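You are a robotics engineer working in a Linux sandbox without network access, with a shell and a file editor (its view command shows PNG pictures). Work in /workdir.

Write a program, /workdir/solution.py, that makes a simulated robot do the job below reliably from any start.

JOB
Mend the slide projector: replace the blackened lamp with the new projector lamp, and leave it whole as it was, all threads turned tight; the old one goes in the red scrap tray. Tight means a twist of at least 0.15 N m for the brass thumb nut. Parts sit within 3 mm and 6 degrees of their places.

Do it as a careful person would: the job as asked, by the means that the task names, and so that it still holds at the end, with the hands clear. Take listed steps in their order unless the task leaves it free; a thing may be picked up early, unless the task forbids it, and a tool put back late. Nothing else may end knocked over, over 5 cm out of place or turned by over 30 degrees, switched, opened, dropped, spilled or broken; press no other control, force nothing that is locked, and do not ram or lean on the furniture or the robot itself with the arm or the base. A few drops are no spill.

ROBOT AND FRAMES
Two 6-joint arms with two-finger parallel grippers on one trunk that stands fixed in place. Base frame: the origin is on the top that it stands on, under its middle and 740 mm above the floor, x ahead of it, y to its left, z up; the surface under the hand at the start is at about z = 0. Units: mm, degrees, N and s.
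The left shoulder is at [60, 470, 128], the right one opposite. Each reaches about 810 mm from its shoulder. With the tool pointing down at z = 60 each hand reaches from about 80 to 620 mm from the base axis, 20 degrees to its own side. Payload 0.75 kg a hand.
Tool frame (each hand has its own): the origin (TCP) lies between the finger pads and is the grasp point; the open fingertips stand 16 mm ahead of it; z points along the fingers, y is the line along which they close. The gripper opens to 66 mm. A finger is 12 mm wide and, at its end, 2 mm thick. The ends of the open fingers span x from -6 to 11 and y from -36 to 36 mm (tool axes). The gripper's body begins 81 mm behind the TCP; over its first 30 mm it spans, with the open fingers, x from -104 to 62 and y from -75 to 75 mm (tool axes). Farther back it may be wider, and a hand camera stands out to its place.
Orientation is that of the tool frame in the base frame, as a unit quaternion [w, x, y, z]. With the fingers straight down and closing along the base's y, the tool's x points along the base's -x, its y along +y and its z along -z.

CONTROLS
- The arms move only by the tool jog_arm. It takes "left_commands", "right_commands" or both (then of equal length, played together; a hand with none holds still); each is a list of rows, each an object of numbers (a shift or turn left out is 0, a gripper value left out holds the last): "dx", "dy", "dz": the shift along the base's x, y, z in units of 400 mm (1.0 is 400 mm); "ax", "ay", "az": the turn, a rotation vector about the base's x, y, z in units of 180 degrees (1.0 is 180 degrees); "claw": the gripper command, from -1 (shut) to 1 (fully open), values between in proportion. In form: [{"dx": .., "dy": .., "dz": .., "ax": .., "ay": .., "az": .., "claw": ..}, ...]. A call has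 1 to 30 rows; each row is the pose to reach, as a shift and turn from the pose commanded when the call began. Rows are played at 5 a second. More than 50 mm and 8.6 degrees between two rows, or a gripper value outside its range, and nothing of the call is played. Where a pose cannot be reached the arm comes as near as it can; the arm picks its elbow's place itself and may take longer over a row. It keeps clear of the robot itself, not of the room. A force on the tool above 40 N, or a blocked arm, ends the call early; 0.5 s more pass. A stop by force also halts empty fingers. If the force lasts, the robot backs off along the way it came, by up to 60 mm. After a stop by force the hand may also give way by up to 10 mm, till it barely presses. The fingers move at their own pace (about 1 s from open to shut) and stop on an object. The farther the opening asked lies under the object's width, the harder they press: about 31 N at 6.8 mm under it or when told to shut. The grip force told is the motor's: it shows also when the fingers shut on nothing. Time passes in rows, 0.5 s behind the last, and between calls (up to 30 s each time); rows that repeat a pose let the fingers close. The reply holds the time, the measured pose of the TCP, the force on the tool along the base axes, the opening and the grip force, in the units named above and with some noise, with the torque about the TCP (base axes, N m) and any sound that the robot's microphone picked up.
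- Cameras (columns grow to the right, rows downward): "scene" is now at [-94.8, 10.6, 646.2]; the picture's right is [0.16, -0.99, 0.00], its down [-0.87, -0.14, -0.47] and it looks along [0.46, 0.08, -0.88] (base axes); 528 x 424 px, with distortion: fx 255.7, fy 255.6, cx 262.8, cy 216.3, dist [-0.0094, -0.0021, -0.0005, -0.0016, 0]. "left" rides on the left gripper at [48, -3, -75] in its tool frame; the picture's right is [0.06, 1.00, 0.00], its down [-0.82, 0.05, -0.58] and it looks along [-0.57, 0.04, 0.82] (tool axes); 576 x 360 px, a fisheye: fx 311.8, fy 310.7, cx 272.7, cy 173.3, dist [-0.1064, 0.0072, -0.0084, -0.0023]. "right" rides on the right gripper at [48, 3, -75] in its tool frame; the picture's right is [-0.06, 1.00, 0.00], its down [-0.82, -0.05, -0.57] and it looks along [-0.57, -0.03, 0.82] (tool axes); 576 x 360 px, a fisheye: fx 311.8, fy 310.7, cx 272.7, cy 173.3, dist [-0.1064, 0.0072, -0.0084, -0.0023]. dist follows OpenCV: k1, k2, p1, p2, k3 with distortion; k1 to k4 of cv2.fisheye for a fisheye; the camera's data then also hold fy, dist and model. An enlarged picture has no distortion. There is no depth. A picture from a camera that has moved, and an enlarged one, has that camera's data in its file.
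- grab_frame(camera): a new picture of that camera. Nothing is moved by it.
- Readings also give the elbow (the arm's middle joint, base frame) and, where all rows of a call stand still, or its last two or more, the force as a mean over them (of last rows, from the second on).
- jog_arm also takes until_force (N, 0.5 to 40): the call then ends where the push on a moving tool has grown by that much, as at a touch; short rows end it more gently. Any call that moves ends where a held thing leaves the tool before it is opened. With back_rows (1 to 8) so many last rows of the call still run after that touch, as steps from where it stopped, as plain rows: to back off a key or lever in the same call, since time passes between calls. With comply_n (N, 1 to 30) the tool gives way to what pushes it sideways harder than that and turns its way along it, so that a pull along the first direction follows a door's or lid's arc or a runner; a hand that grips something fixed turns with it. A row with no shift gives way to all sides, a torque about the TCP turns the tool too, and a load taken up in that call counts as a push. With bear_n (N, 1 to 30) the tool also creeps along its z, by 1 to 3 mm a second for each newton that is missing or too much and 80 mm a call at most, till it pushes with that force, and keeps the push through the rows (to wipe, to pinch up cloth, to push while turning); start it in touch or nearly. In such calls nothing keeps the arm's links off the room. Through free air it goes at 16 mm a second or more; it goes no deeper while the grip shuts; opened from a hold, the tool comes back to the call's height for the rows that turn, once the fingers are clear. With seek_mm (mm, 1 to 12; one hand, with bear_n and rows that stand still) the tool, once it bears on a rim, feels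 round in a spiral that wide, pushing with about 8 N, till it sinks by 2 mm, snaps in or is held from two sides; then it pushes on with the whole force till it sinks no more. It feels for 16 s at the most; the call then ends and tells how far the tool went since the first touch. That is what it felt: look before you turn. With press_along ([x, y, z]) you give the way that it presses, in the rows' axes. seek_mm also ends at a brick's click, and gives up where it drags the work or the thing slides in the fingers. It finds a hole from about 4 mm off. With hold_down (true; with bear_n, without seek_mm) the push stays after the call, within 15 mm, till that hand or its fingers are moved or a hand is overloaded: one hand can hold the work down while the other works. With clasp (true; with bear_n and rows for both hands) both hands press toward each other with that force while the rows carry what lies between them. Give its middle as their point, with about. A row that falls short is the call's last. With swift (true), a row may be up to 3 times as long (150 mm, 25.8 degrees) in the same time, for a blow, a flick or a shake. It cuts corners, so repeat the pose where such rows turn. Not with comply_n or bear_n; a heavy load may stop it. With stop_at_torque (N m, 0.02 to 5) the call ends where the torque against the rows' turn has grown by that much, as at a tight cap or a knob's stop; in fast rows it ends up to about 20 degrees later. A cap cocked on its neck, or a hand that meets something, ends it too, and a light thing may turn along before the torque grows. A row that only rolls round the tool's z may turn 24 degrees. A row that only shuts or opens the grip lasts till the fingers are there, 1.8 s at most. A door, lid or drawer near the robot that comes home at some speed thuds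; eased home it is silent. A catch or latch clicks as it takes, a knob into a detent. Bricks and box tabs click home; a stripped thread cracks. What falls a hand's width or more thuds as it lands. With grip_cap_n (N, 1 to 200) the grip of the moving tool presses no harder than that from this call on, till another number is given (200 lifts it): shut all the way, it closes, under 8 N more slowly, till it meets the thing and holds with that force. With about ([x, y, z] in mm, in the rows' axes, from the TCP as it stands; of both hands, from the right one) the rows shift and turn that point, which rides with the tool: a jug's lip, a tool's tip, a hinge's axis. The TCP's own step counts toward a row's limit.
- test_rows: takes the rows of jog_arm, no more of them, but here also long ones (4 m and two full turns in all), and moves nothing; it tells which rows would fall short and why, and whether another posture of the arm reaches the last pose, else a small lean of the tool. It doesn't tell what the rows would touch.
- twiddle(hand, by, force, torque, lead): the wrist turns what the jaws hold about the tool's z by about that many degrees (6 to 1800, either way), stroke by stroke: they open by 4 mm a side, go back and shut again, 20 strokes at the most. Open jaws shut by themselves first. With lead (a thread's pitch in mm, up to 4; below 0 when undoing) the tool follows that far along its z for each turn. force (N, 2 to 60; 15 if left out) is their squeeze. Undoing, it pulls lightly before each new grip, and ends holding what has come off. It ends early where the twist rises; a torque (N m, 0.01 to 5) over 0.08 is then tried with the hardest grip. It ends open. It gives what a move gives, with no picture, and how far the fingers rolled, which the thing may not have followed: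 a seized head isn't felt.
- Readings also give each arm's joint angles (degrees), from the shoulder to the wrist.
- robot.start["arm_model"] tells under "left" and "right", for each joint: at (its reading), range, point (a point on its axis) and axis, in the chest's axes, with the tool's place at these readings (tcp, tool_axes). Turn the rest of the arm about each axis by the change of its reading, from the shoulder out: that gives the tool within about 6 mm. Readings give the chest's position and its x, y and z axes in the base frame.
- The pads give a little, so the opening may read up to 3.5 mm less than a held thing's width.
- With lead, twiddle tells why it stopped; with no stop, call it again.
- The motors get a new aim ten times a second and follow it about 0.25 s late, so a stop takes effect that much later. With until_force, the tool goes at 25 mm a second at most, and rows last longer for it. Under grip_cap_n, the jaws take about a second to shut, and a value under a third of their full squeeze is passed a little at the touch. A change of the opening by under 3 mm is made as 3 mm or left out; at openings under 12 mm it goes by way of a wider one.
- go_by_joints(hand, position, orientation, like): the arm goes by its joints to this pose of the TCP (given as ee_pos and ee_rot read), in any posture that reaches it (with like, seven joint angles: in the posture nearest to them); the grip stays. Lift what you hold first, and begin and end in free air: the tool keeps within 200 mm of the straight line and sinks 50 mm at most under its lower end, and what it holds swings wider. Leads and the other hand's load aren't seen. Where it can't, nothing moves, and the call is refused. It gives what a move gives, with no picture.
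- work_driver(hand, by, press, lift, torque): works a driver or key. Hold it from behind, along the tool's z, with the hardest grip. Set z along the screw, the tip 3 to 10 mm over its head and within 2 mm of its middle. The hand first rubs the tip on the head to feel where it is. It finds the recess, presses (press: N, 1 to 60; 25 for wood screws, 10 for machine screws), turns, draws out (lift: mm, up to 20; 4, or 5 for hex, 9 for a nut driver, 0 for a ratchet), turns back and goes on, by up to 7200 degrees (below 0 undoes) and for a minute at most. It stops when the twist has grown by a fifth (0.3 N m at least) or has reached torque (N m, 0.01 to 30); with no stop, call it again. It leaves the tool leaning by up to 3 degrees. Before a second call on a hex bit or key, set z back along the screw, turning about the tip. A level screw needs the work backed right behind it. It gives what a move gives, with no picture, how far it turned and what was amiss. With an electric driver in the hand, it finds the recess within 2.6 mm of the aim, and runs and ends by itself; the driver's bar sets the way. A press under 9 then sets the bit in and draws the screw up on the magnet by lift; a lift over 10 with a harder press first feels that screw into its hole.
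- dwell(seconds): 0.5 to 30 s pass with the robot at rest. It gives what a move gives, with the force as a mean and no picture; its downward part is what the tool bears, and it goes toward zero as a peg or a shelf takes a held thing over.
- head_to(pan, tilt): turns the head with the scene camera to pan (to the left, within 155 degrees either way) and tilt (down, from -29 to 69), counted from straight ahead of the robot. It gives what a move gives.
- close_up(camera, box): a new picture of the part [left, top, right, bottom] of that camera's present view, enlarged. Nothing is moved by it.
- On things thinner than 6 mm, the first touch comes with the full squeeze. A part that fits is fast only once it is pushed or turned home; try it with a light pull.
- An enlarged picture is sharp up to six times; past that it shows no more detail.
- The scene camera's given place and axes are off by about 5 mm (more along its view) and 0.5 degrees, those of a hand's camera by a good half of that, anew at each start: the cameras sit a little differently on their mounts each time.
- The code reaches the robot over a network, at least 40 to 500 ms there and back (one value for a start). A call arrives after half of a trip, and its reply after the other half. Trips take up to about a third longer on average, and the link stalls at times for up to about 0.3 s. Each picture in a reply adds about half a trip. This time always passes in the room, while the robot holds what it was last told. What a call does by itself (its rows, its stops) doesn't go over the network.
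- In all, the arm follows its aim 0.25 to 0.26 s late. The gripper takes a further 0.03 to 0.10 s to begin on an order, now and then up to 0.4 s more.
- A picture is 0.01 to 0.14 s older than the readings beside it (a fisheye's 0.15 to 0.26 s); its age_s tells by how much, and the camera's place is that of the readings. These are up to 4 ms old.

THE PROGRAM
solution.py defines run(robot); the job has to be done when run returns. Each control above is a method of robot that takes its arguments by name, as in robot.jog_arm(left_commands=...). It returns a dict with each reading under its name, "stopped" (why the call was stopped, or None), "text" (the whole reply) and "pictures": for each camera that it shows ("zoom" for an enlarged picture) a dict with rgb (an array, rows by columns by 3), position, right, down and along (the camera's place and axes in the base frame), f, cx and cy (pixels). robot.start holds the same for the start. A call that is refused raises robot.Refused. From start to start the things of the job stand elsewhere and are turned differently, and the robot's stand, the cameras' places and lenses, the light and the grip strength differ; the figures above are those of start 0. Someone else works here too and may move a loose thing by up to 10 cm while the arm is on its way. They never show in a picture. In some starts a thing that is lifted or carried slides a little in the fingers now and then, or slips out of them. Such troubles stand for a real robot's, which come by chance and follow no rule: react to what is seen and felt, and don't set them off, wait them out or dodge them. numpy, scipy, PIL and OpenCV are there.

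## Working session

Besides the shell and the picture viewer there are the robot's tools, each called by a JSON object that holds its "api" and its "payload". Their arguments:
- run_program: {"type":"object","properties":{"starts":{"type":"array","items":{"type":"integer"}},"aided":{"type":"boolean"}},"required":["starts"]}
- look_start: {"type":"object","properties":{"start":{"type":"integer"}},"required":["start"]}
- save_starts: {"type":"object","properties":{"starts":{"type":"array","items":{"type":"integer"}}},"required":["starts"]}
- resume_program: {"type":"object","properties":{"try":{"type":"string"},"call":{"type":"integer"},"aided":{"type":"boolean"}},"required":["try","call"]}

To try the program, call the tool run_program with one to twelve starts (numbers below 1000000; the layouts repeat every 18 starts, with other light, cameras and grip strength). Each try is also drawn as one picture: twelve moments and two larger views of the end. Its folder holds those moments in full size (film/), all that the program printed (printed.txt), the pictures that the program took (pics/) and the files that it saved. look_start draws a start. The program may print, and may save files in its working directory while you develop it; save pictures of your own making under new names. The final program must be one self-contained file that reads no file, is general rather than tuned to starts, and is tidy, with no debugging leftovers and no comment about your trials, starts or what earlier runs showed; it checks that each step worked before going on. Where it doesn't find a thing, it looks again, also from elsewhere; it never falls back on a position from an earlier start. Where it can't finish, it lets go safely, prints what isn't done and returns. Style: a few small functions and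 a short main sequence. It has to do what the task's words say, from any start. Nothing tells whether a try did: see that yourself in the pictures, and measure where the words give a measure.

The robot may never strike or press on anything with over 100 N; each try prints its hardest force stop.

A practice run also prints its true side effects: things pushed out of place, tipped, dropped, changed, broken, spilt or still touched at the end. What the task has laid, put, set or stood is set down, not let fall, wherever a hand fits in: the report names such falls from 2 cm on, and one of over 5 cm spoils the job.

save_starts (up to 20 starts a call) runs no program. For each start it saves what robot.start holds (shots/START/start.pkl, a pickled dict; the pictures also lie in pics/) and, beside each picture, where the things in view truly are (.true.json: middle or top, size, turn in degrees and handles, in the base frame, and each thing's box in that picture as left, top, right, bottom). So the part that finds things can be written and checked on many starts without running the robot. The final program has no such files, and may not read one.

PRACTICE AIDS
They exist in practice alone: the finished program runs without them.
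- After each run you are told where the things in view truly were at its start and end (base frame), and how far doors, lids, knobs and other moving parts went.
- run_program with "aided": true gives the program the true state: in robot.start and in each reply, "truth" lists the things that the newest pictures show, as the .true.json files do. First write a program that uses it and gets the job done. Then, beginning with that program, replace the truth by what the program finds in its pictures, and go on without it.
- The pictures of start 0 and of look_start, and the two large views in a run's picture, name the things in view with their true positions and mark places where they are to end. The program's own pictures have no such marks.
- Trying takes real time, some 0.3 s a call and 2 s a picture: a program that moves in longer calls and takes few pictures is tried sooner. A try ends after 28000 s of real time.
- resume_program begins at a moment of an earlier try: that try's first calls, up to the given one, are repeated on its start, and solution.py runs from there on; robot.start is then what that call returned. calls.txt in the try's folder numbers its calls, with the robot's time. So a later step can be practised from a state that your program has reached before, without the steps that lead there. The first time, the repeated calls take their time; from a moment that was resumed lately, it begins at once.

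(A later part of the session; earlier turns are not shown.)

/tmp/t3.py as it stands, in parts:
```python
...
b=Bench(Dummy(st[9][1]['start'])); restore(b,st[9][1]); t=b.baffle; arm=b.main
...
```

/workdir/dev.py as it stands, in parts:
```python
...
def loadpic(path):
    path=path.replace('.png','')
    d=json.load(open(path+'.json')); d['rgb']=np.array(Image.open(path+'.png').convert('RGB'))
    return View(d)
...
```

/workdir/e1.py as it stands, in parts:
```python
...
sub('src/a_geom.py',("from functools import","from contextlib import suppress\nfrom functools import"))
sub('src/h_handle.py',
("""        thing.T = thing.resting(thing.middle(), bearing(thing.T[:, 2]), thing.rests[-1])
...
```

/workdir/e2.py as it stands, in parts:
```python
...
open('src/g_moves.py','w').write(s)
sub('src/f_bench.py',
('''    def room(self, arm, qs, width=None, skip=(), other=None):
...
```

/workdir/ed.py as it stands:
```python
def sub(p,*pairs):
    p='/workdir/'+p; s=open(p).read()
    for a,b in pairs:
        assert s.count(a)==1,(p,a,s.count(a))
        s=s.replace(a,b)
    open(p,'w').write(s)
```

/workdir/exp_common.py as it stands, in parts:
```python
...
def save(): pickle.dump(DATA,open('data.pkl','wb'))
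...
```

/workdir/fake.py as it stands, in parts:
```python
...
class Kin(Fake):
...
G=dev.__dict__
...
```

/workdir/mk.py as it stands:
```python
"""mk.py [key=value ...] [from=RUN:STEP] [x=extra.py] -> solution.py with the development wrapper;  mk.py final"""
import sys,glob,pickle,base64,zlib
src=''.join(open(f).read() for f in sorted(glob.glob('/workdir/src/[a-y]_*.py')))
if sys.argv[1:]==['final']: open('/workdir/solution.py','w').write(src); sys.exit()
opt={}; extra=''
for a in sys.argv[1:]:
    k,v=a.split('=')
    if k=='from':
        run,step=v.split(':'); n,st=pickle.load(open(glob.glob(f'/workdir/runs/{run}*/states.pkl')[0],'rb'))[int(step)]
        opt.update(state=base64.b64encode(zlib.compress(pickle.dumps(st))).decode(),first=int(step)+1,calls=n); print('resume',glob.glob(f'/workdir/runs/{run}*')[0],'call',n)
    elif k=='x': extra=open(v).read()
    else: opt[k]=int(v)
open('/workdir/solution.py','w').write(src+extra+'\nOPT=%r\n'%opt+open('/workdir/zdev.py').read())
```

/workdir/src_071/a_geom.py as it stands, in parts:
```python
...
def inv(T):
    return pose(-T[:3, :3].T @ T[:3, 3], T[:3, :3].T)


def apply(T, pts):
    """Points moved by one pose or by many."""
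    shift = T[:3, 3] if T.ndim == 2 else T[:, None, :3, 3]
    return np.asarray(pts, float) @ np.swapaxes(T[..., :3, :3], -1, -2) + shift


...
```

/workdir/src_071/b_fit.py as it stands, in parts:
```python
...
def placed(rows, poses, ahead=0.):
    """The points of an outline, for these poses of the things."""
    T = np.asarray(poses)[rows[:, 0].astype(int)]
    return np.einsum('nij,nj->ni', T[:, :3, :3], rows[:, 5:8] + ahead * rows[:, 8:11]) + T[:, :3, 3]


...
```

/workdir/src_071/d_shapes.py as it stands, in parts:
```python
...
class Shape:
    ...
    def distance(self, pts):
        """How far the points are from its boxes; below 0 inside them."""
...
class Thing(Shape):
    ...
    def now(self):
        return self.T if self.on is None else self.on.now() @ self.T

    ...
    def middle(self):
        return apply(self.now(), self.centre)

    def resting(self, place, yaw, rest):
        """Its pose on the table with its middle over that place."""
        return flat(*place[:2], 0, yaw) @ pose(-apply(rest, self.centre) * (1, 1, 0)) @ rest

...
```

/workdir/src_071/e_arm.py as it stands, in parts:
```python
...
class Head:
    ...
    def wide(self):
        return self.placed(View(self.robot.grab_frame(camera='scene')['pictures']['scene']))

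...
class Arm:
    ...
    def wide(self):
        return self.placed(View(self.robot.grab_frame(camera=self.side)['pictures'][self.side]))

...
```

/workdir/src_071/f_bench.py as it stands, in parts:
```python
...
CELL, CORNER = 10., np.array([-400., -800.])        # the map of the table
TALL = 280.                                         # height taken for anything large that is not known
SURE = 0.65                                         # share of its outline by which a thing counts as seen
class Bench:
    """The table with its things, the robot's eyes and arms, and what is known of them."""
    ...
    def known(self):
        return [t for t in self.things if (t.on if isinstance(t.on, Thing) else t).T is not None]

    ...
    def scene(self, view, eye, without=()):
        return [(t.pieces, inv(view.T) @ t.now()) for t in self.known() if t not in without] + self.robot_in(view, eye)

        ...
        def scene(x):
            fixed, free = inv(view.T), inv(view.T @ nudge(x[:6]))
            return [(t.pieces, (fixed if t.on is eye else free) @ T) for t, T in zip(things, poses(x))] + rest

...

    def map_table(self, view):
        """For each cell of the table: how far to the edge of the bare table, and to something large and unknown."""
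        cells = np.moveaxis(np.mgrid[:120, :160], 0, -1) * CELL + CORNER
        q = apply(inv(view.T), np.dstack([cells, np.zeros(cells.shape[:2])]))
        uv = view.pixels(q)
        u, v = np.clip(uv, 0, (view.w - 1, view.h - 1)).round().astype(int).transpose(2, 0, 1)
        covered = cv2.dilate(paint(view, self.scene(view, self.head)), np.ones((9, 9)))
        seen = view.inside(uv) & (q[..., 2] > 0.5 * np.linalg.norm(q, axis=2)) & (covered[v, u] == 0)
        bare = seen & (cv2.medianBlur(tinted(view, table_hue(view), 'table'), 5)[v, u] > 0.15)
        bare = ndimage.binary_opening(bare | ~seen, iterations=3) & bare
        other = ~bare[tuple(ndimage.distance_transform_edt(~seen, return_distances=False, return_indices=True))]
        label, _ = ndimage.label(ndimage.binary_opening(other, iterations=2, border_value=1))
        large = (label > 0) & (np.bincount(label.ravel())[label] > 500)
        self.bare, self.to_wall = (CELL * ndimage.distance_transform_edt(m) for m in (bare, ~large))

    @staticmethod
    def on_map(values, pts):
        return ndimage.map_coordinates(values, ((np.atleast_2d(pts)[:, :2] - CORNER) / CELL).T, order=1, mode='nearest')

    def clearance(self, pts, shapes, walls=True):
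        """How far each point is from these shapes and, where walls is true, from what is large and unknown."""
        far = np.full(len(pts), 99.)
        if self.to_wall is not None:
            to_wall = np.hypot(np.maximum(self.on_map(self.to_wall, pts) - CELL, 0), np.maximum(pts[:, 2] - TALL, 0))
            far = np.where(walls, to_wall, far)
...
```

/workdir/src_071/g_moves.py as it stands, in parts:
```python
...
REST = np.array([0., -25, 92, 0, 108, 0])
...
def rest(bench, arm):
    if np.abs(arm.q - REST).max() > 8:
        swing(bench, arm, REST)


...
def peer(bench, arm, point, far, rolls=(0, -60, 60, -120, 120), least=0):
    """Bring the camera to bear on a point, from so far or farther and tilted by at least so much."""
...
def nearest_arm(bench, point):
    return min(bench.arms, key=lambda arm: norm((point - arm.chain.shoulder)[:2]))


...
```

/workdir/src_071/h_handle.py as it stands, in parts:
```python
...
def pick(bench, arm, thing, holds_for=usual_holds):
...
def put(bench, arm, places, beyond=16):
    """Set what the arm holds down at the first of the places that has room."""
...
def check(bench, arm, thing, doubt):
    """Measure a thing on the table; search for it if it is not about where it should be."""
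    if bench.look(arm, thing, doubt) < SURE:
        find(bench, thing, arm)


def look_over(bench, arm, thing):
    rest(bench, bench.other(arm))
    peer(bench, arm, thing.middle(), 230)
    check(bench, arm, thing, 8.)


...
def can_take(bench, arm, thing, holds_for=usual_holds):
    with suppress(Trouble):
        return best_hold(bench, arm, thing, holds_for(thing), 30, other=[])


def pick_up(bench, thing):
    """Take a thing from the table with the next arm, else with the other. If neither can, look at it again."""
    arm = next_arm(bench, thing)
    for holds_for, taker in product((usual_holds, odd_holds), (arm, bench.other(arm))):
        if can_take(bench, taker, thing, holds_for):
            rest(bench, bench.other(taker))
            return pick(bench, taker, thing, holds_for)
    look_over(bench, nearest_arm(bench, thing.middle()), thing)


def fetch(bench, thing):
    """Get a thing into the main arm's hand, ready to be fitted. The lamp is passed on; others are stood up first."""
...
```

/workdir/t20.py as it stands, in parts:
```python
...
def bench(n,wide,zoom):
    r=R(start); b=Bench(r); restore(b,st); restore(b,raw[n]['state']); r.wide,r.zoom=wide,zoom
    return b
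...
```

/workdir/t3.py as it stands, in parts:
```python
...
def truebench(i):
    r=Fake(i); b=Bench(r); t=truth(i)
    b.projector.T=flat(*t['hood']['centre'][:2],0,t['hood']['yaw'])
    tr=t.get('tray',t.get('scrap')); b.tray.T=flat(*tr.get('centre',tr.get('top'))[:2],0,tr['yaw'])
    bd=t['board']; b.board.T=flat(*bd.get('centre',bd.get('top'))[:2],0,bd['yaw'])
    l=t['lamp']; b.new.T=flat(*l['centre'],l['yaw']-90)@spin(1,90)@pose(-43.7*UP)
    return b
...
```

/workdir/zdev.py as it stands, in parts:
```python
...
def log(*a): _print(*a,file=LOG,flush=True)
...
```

View /workdir/pics/a.png

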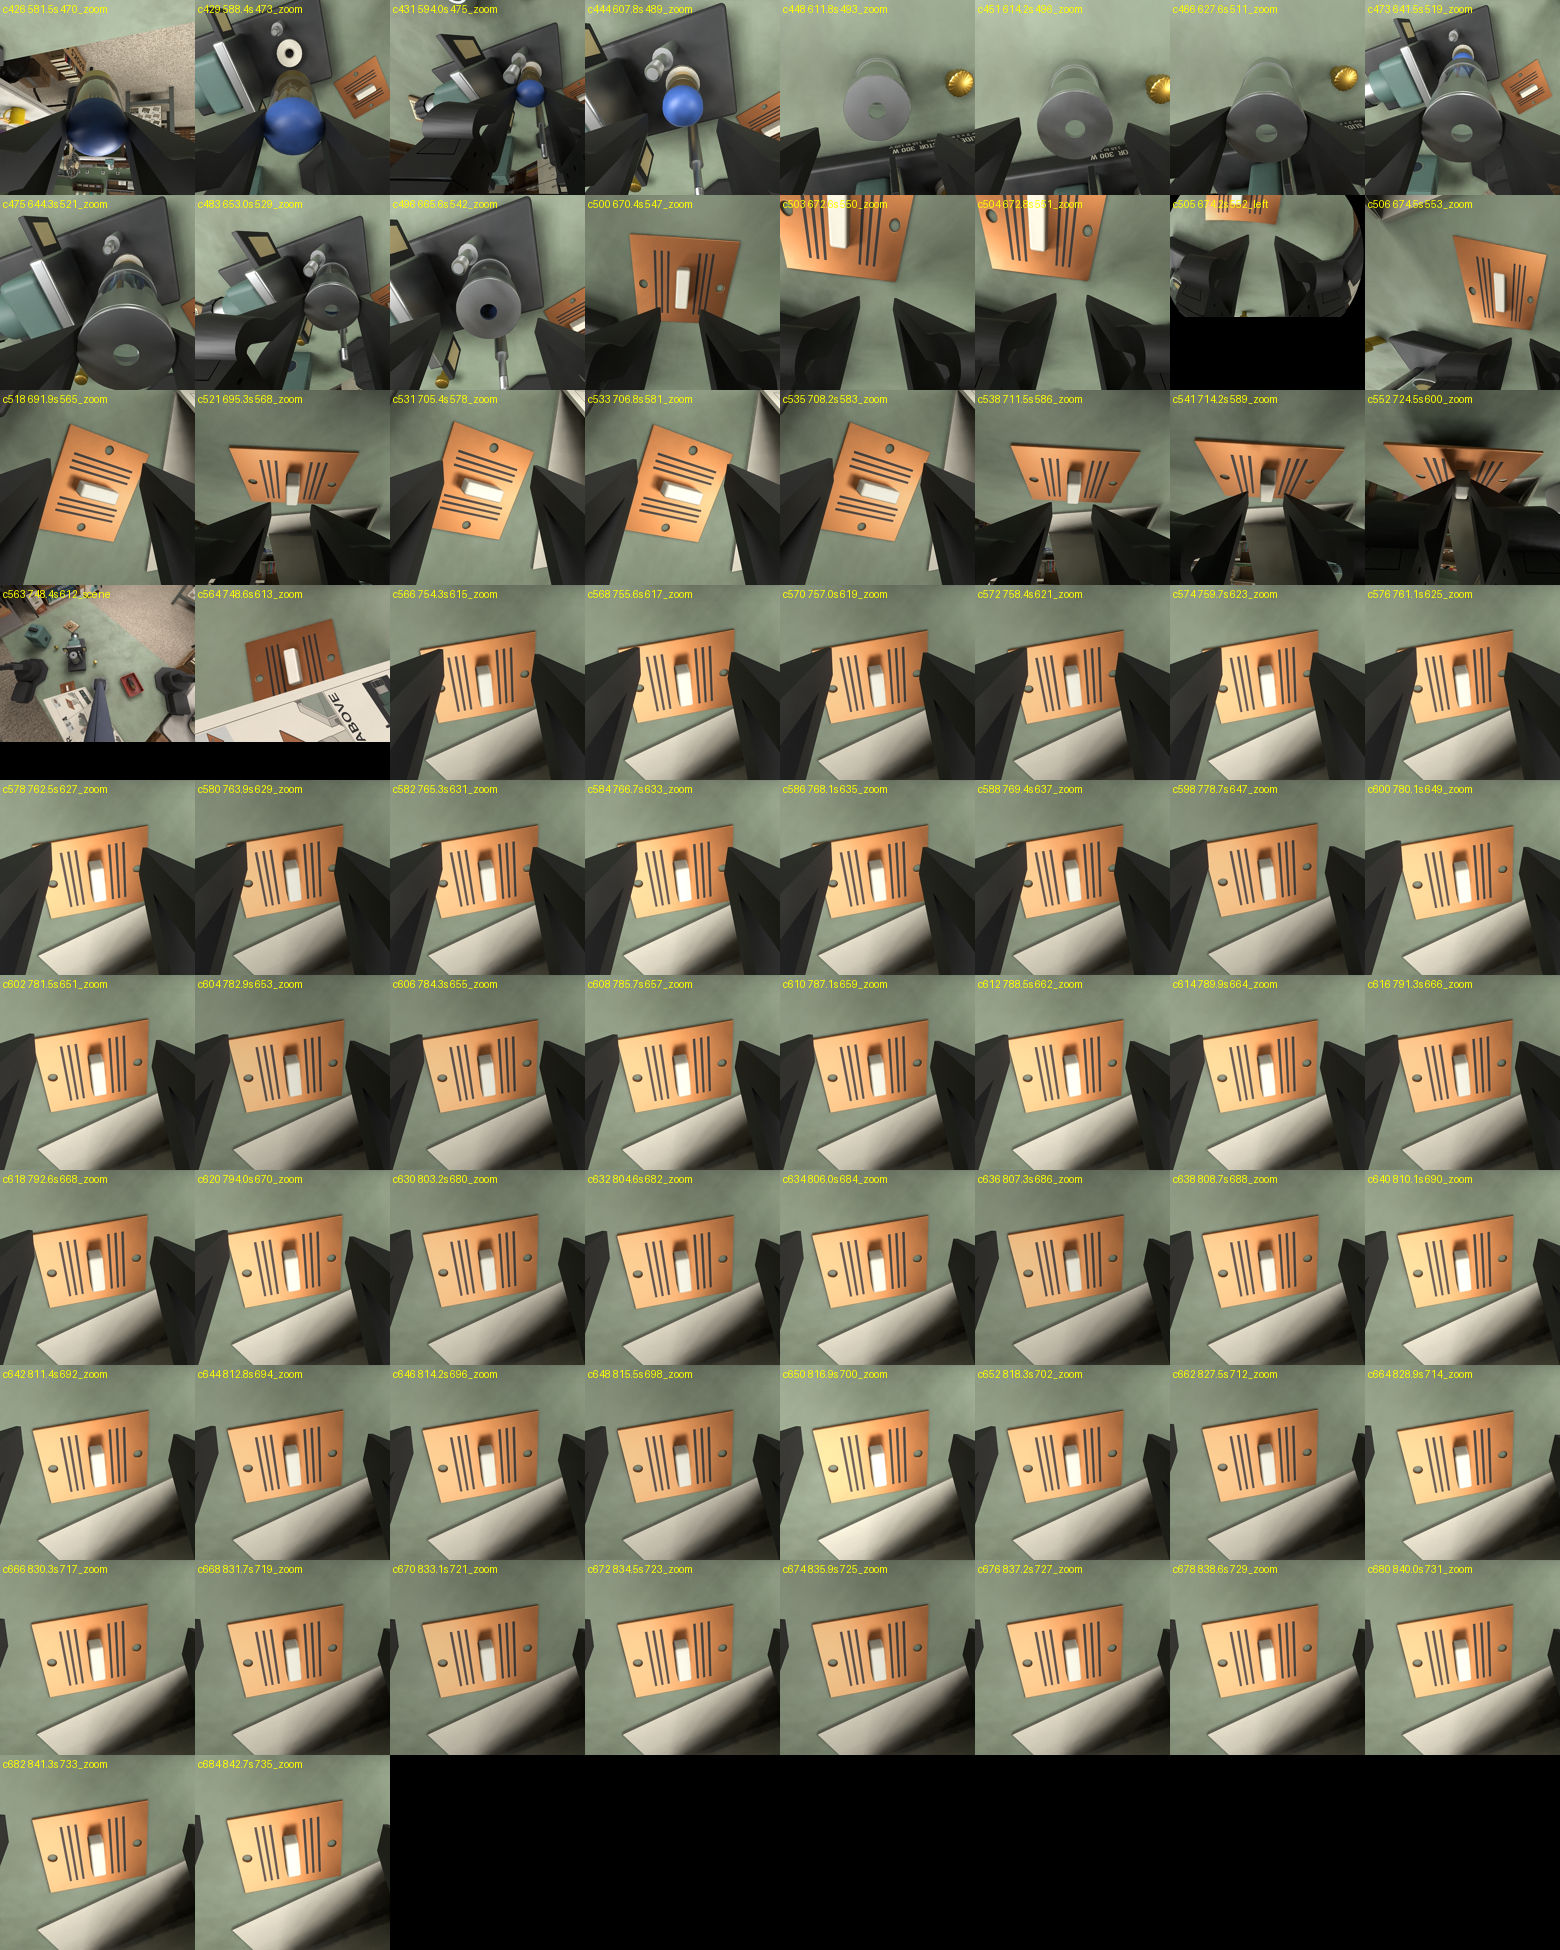

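```bash
cd /workdir && python3 - <<'E'
from ed import sub
sub('src/f_bench.py',
("""    def map_table(self, view):
        \"\"\"For each cell of the table: how far to the edge of the bare table, and to something large and unknown.\"\"\"
        cells = np.moveaxis(np.mgrid[:120, :160], 0, -1) * CELL + CORNER
        q = apply(inv(view.T), np.dstack([cells, np.zeros(cells.shape[:2])]))
""","""    def bare_in(self, view, eye):
        \"\"\"For each cell of the table: whether a picture shows it, and whether it shows it bare.\"\"\"
        q = apply(inv(view.T), CELLS)
"""),
("self.scene(view, self.head)), np.ones((9, 9)))","self.scene(view, eye)), np.ones((9, 9)))"),
("""        bare = ndimage.binary_opening(bare | ~seen, iterations=3) & bare
""","""        return seen, ndimage.binary_opening(bare | ~seen, iterations=3) & bare

    def map_table(self, view):
        \"\"\"For each cell of the table: how far to the edge of the bare table, and to something large and unknown.\"\"\"
        seen, bare = self.bare_in(view, self.head)
"""),
("""    @staticmethod
    def on_map(""","""    def mend_map(self, arm, thing):
        \"\"\"Round a thing, free the cells that the head took for part of something large because they lay behind it.\"\"\"
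        far = thing.distance(apply(inv(thing.now()), CELLS.reshape(-1, 3))).reshape(CELLS.shape[:2])
        free = self.bare_in(arm.wide(), arm)[1] & (far < 160) | (far < CELL)
        large = ndimage.binary_opening((self.to_wall == 0) & ~free, iterations=2, border_value=1)
        self.to_wall = CELL * ndimage.distance_transform_edt(~large)

    @staticmethod
    def on_map("""),
("""TALL = 280. ""","""CELLS = np.moveaxis(np.mgrid[:120, :160, :1], 0, -1)[:, :, 0] * CELL + (*CORNER, 0)
TALL = 280. """))
sub('src/h_handle.py',
("""    look_over(bench, nearest_arm(bench, thing.middle()), thing)


def fetch""","""    arm = nearest_arm(bench, thing.middle())
    look_over(bench, arm, thing)
    for rolls in ((0, 30, -30), (90, 60, 120), (-90, -60, -120)):
        with suppress(Trouble):
            peer(bench, arm, thing.middle(), 280, rolls)
            bench.mend_map(arm, thing)


def fetch"""),
("If neither can, look at it again.","If neither can, look round it."))
E
sed -n 1,36p src/d_shapes.py
cat > xwall.py <<'E'

def mapim(b, name):
    im = np.zeros((120, 160, 3), np.uint8); im[b.bare > 0] = (60, 120, 60); im[b.to_wall == 0] = (220, 220, 220)
    for t in b.known():
        for p in apply(t.now(), t.skin): im[tuple(np.clip(((p[:2] - CORNER) / CELL).round().astype(int), 0, (119, 159)))] = (255, 120, 0) if t is b.baffle else (0, 0, 255)
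    cv2.imwrite(name + '.png', cv2.resize(im[10:80, 60:140][::-1, ::-1, ::-1], None, fx=6, fy=6, interpolation=0))
def plant(bench):
    arm, t, old = bench.main, bench.baffle, bench.to_wall.copy()
    pick(bench, arm, t)
    bench.to_wall = old + 45
    put(bench, arm, [t.resting((x, 205), yaw, np.eye(4)) for x in (-24, -14, -4) for yaw in (20, 200)])
    check(bench, arm, t, 4.)
    rest(bench, arm)
    bench.to_wall = old
    log('PLANTED', t.middle(), [bool(can_take(bench, a, t, h)) for a in bench.arms for h in (usual_holds, odd_holds)]); mapim(bench, 'map0')
_mm = Bench.mend_map
def mm(b, arm, t):
    _mm(b, arm, t); k = D['mm'] = D.get('mm', 0) + 1; mapim(b, 'map%d' % k)
    log('MENDED', [bool(can_take(b, a, t, h)) for a in b.arms for h in (usual_holds, odd_holds)])
Bench.mend_map = mm
_so = steps_of
def steps_of(bench):
    return _so(bench)[:4] + [('p', plant, ()), ('f', put_on, (bench.baffle,))]
E
cat > t28.py <<'E'
from fake import *
G['choose']=oc
import builtins; P=builtins.print
i=9
r=Kin(i); tb=truebench(i); b=r.b=Bench(r)
for t,u in zip(b.things,tb.things): t.T=u.T
b.main=nearest_arm(b,b.hood.middle()); b.map_table(b.head.lens)
t=b.baffle; t.on,t.T=None,t.resting((-28,205),20,np.eye(4))
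for u in (*b.nuts,b.hood): u.on,u.T=None,None
old=b.to_wall.copy(); P(b.on_map(old,t.middle()))
for a in b.arms: a.q=REST.copy()
for more in (0,10,20,30,45):
    b.to_wall=old+more; P(more,[bool(can_take(b,a,t,h)) for a in b.arms for h in (usual_holds,odd_holds)])
b.to_wall=old; a=b.arms[0]; v=loadpic('runs/071_start700047/pics/552_left'); a.wide=lambda:a.placed(v); t.T=t.resting((-15,215),20,np.eye(4))
b.mend_map(a,t); P(b.on_map(b.to_wall,t.middle()),(old==0).sum(),(b.to_wall==0).sum())
E
timeout 100 python3 t28.py; python3 mk.py x=xwall.py tries=2 pics=0
```

```text
# ---------------------------------------------------------------- the things
# The projector's frame has its origin on the table under the lamp, with x toward the lens.
# Every other thing has its origin in the middle of its underside.

Hold = namedtuple('Hold', 'T width')        # the tool's pose in a thing's frame, and what the jaws then span
DOWN = np.diag([-1., 1, -1, 1])             # a tool that points down
TIPS = np.array([2.5, 0, 15.8])             # the middle between the fingertips


class Shape:
    """Pieces to be seen, and boxes (low corner, high corner) to keep clear of."""

    def __init__(self, pieces, boxes=None):
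        self.pieces = pieces
        self.boxes = np.array(boxes or bounds(pieces), float)
        self.skin = np.vstack([skin(*b) for b in self.boxes])
        low, high = self.skin.min(0), self.skin.max(0)
        self.centre, self.size = (low + high) / 2, high - low

    def distance(self, pts):
        """How far the points are from its boxes; below 0 inside them."""
        far = np.linalg.norm(np.maximum(np.abs(pts - self.centre) - self.size / 2, 0), axis=1)
        near = pts[far < 40, None]
        out = np.maximum(self.boxes[:, 0] - near, near - self.boxes[:, 1])
        far[far < 40] = (np.linalg.norm(np.maximum(out, 0), axis=2) + np.minimum(out.max(2), 0)).min(1)
        return far


class Thing(Shape):
    """T is its pose on what it is `on`: an arm, the projector, or None for the table.

    period: the turn after which it looks the same (0 if round); rests: how it can lie about;
    seat: its place on the projector; mouths: heights over the seat at which it meets something that it must fit;
    holds, side_holds: how to take it as it stands and as it lies; odd_holds: how else, if it lies awkwardly;
[27.03]
0 [False, False, False, False]
10 [False, False, False, False]
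20 [True, True, False, False]
30 [True, True, False, False]
45 [True, True, False, False]
[55.03] 10586 10571
```

{"api": "run_program", "payload": {"starts": [700047], "aided": true}}

```text
start 700047: the program ran to its end; ended at 404 s after 276 calls; force stops 0; side effects: none; picture: runs/072_start700047/film.png
truly, at the start (base frame, mm): slide projector middle [215.0, 179.0, 87.0], turned 9.0 degrees; lamp hood middle [150.0, 168.0, 107.0], turned 9.0 degrees; new projector lamp middle [489.0, 305.0, 24.0], turned -119.0 degrees; brass thumb nut middle [156.0, 130.0, 178.0], turned 9.0 degrees; brass thumb nut middle [144.0, 205.0, 178.0], turned 9.0 degrees; scrap top [25.0, -204.0, 4.0], turned 26.0 degrees; spare lamp parts board middle [483.0, 269.0, 11.0], turned 55.0 degrees
truly, at the end (base frame, mm): slide projector middle [215.0, 179.0, 87.0], turned 9.0 degrees; lamp chimney middle [150.0, 168.0, 84.0], turned 9.0 degrees; copper heat baffle middle [149.0, 168.0, 147.0], turned 10.0 degrees; lamp hood middle [355.0, 423.0, 73.0], turned 74.0 degrees; new projector lamp middle [489.0, 305.0, 24.0], turned -119.0 degrees; brass thumb nut middle [255.0, 343.0, 16.0], turned 125.0 degrees; brass thumb nut middle [160.0, 42.0, 16.0], turned -56.0 degrees; blackened lamp middle [150.0, 168.0, 79.0], turned 9.0 degrees; scrap top [25.0, -204.0, 4.0], turned 26.0 degrees; spare lamp parts board middle [483.0, 269.0, 11.0], turned 55.0 degrees; projector leaflet middle [-230.0, 29.0, 133.0], turned 41.0 degrees; red scrap tray middle [25.0, -204.0, 15.0], turned 26.0 degrees
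Done.
```

```bash
cd /workdir && cp final_071.py solution.py; grep "PLANTED\|MENDED\|STEP\|PRINT\|MISFIT\|END" runs/072*/log.txt | cut -c1-200; python3 -c "
from PIL import Image; import glob
fs=sorted(glob.glob('runs/072*/map*.png'))[:4]; ims=[Image.open(f) for f in fs]
W=Image.new('RGB',(sum(i.width for i in ims),ims[0].height))
for k,i in enumerate(ims): W.paste(i,(k*i.width,0))
W.resize((W.width*3//4,W.height*3//4)).save('pics/a.png')"
```

```text
===== STEP 0 prepare [] t 0 cpu 0
===== STEP 1 take_off ['thumb nut'] t 40.4 cpu 9
===== STEP 2 take_off ['thumb nut'] t 141.4 cpu 11
===== STEP 3 take_off ['hood'] t 253.2 cpu 13
===== STEP 4 plant [] t 302.1 cpu 15
PLANTED [-23.38 204.36  10.7 ] [False, False, False, False]
===== STEP 5 put_on ['heat baffle'] t 344.4 cpu 16
MENDED [True, True, False, False]
MENDED [True, True, False, False]
MISFIT heat baffle [1.  0.2] [-0.58  1.07 -0.67  0.17 -0.    0.16] err [-2.8  0.8  0.2] tilt [0]
PRINT Done. 
END t 403.4 cpu 19
```

View /workdir/pics/a.png

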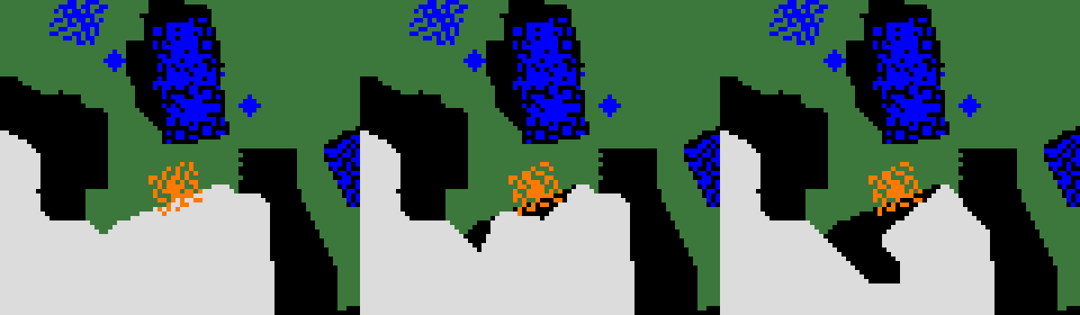

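```bash
cd /workdir && python3 mk.py final && python3 unused.py && awk 'length>120' solution.py && cp solution.py final_073.py && rm -rf src_073 && cp -r src src_073 && diff final_071.py final_073.py; grep -n -i "run 0\|start 0\|debug\|TODO\|trial" solution.py
```

```text
default never changed throw_out can_wait
247 functions
1115a1116
> CELLS = np.moveaxis(np.mgrid[:120, :160, :1], 0, -1)[:, :, 0] * CELL + (*CORNER, 0)
1326,1329c1327,1329
<     def map_table(self, view):
<         """For each cell of the table: how far to the edge of the bare table, and to something large and unknown."""
<         cells = np.moveaxis(np.mgrid[:120, :160], 0, -1) * CELL + CORNER
<         q = apply(inv(view.T), np.dstack([cells, np.zeros(cells.shape[:2])]))
---
>     def bare_in(self, view, eye):
>         """For each cell of the table: whether a picture shows it, and whether it shows it bare."""
>         q = apply(inv(view.T), CELLS)
1332c1332
<         covered = cv2.dilate(paint(view, self.scene(view, self.head)), np.ones((9, 9)))
---
>         covered = cv2.dilate(paint(view, self.scene(view, eye)), np.ones((9, 9)))
1335c1335,1339
<         bare = ndimage.binary_opening(bare | ~seen, iterations=3) & bare
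---
>         return seen, ndimage.binary_opening(bare | ~seen, iterations=3) & bare
> 
>     def map_table(self, view):
>         """For each cell of the table: how far to the edge of the bare table, and to something large and unknown."""
>         seen, bare = self.bare_in(view, self.head)
1340a1345,1351
>     def mend_map(self, arm, thing):
>         """Round a thing, free the cells that the head took for part of something large because they lay behind it."""
>         far = thing.distance(apply(inv(thing.now()), CELLS.reshape(-1, 3))).reshape(CELLS.shape[:2])
>         free = self.bare_in(arm.wide(), arm)[1] & (far < 160) | (far < CELL)
>         large = ndimage.binary_opening((self.to_wall == 0) & ~free, iterations=2, border_value=1)
>         self.to_wall = CELL * ndimage.distance_transform_edt(~large)
> 
1902c1913
<     """Take a thing from the table with the next arm, else with the other. If neither can, look at it again."""
---
>     """Take a thing from the table with the next arm, else with the other. If neither can, look round it."""
1908c1919,1924
<     look_over(bench, nearest_arm(bench, thing.middle()), thing)
---
>     arm = nearest_arm(bench, thing.middle())
>     look_over(bench, arm, thing)
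>     for rolls in ((0, 30, -30), (90, 60, 120), (-90, -60, -120)):
>         with suppress(Trouble):
>             peer(bench, arm, thing.middle(), 280, rolls)
>             bench.mend_map(arm, thing)
1395:def way(bench, arm, end, want, trials):
1396:    """Postures that lead to `end` with the wanted room, or None. Ways grow from both ends: by lifts, then by trial."""
1397:    ends, dice = np.array([arm.q, end]), np.random.default_rng(trials)
1408:    for i in range(2 * len(LIFTS) + trials):
```

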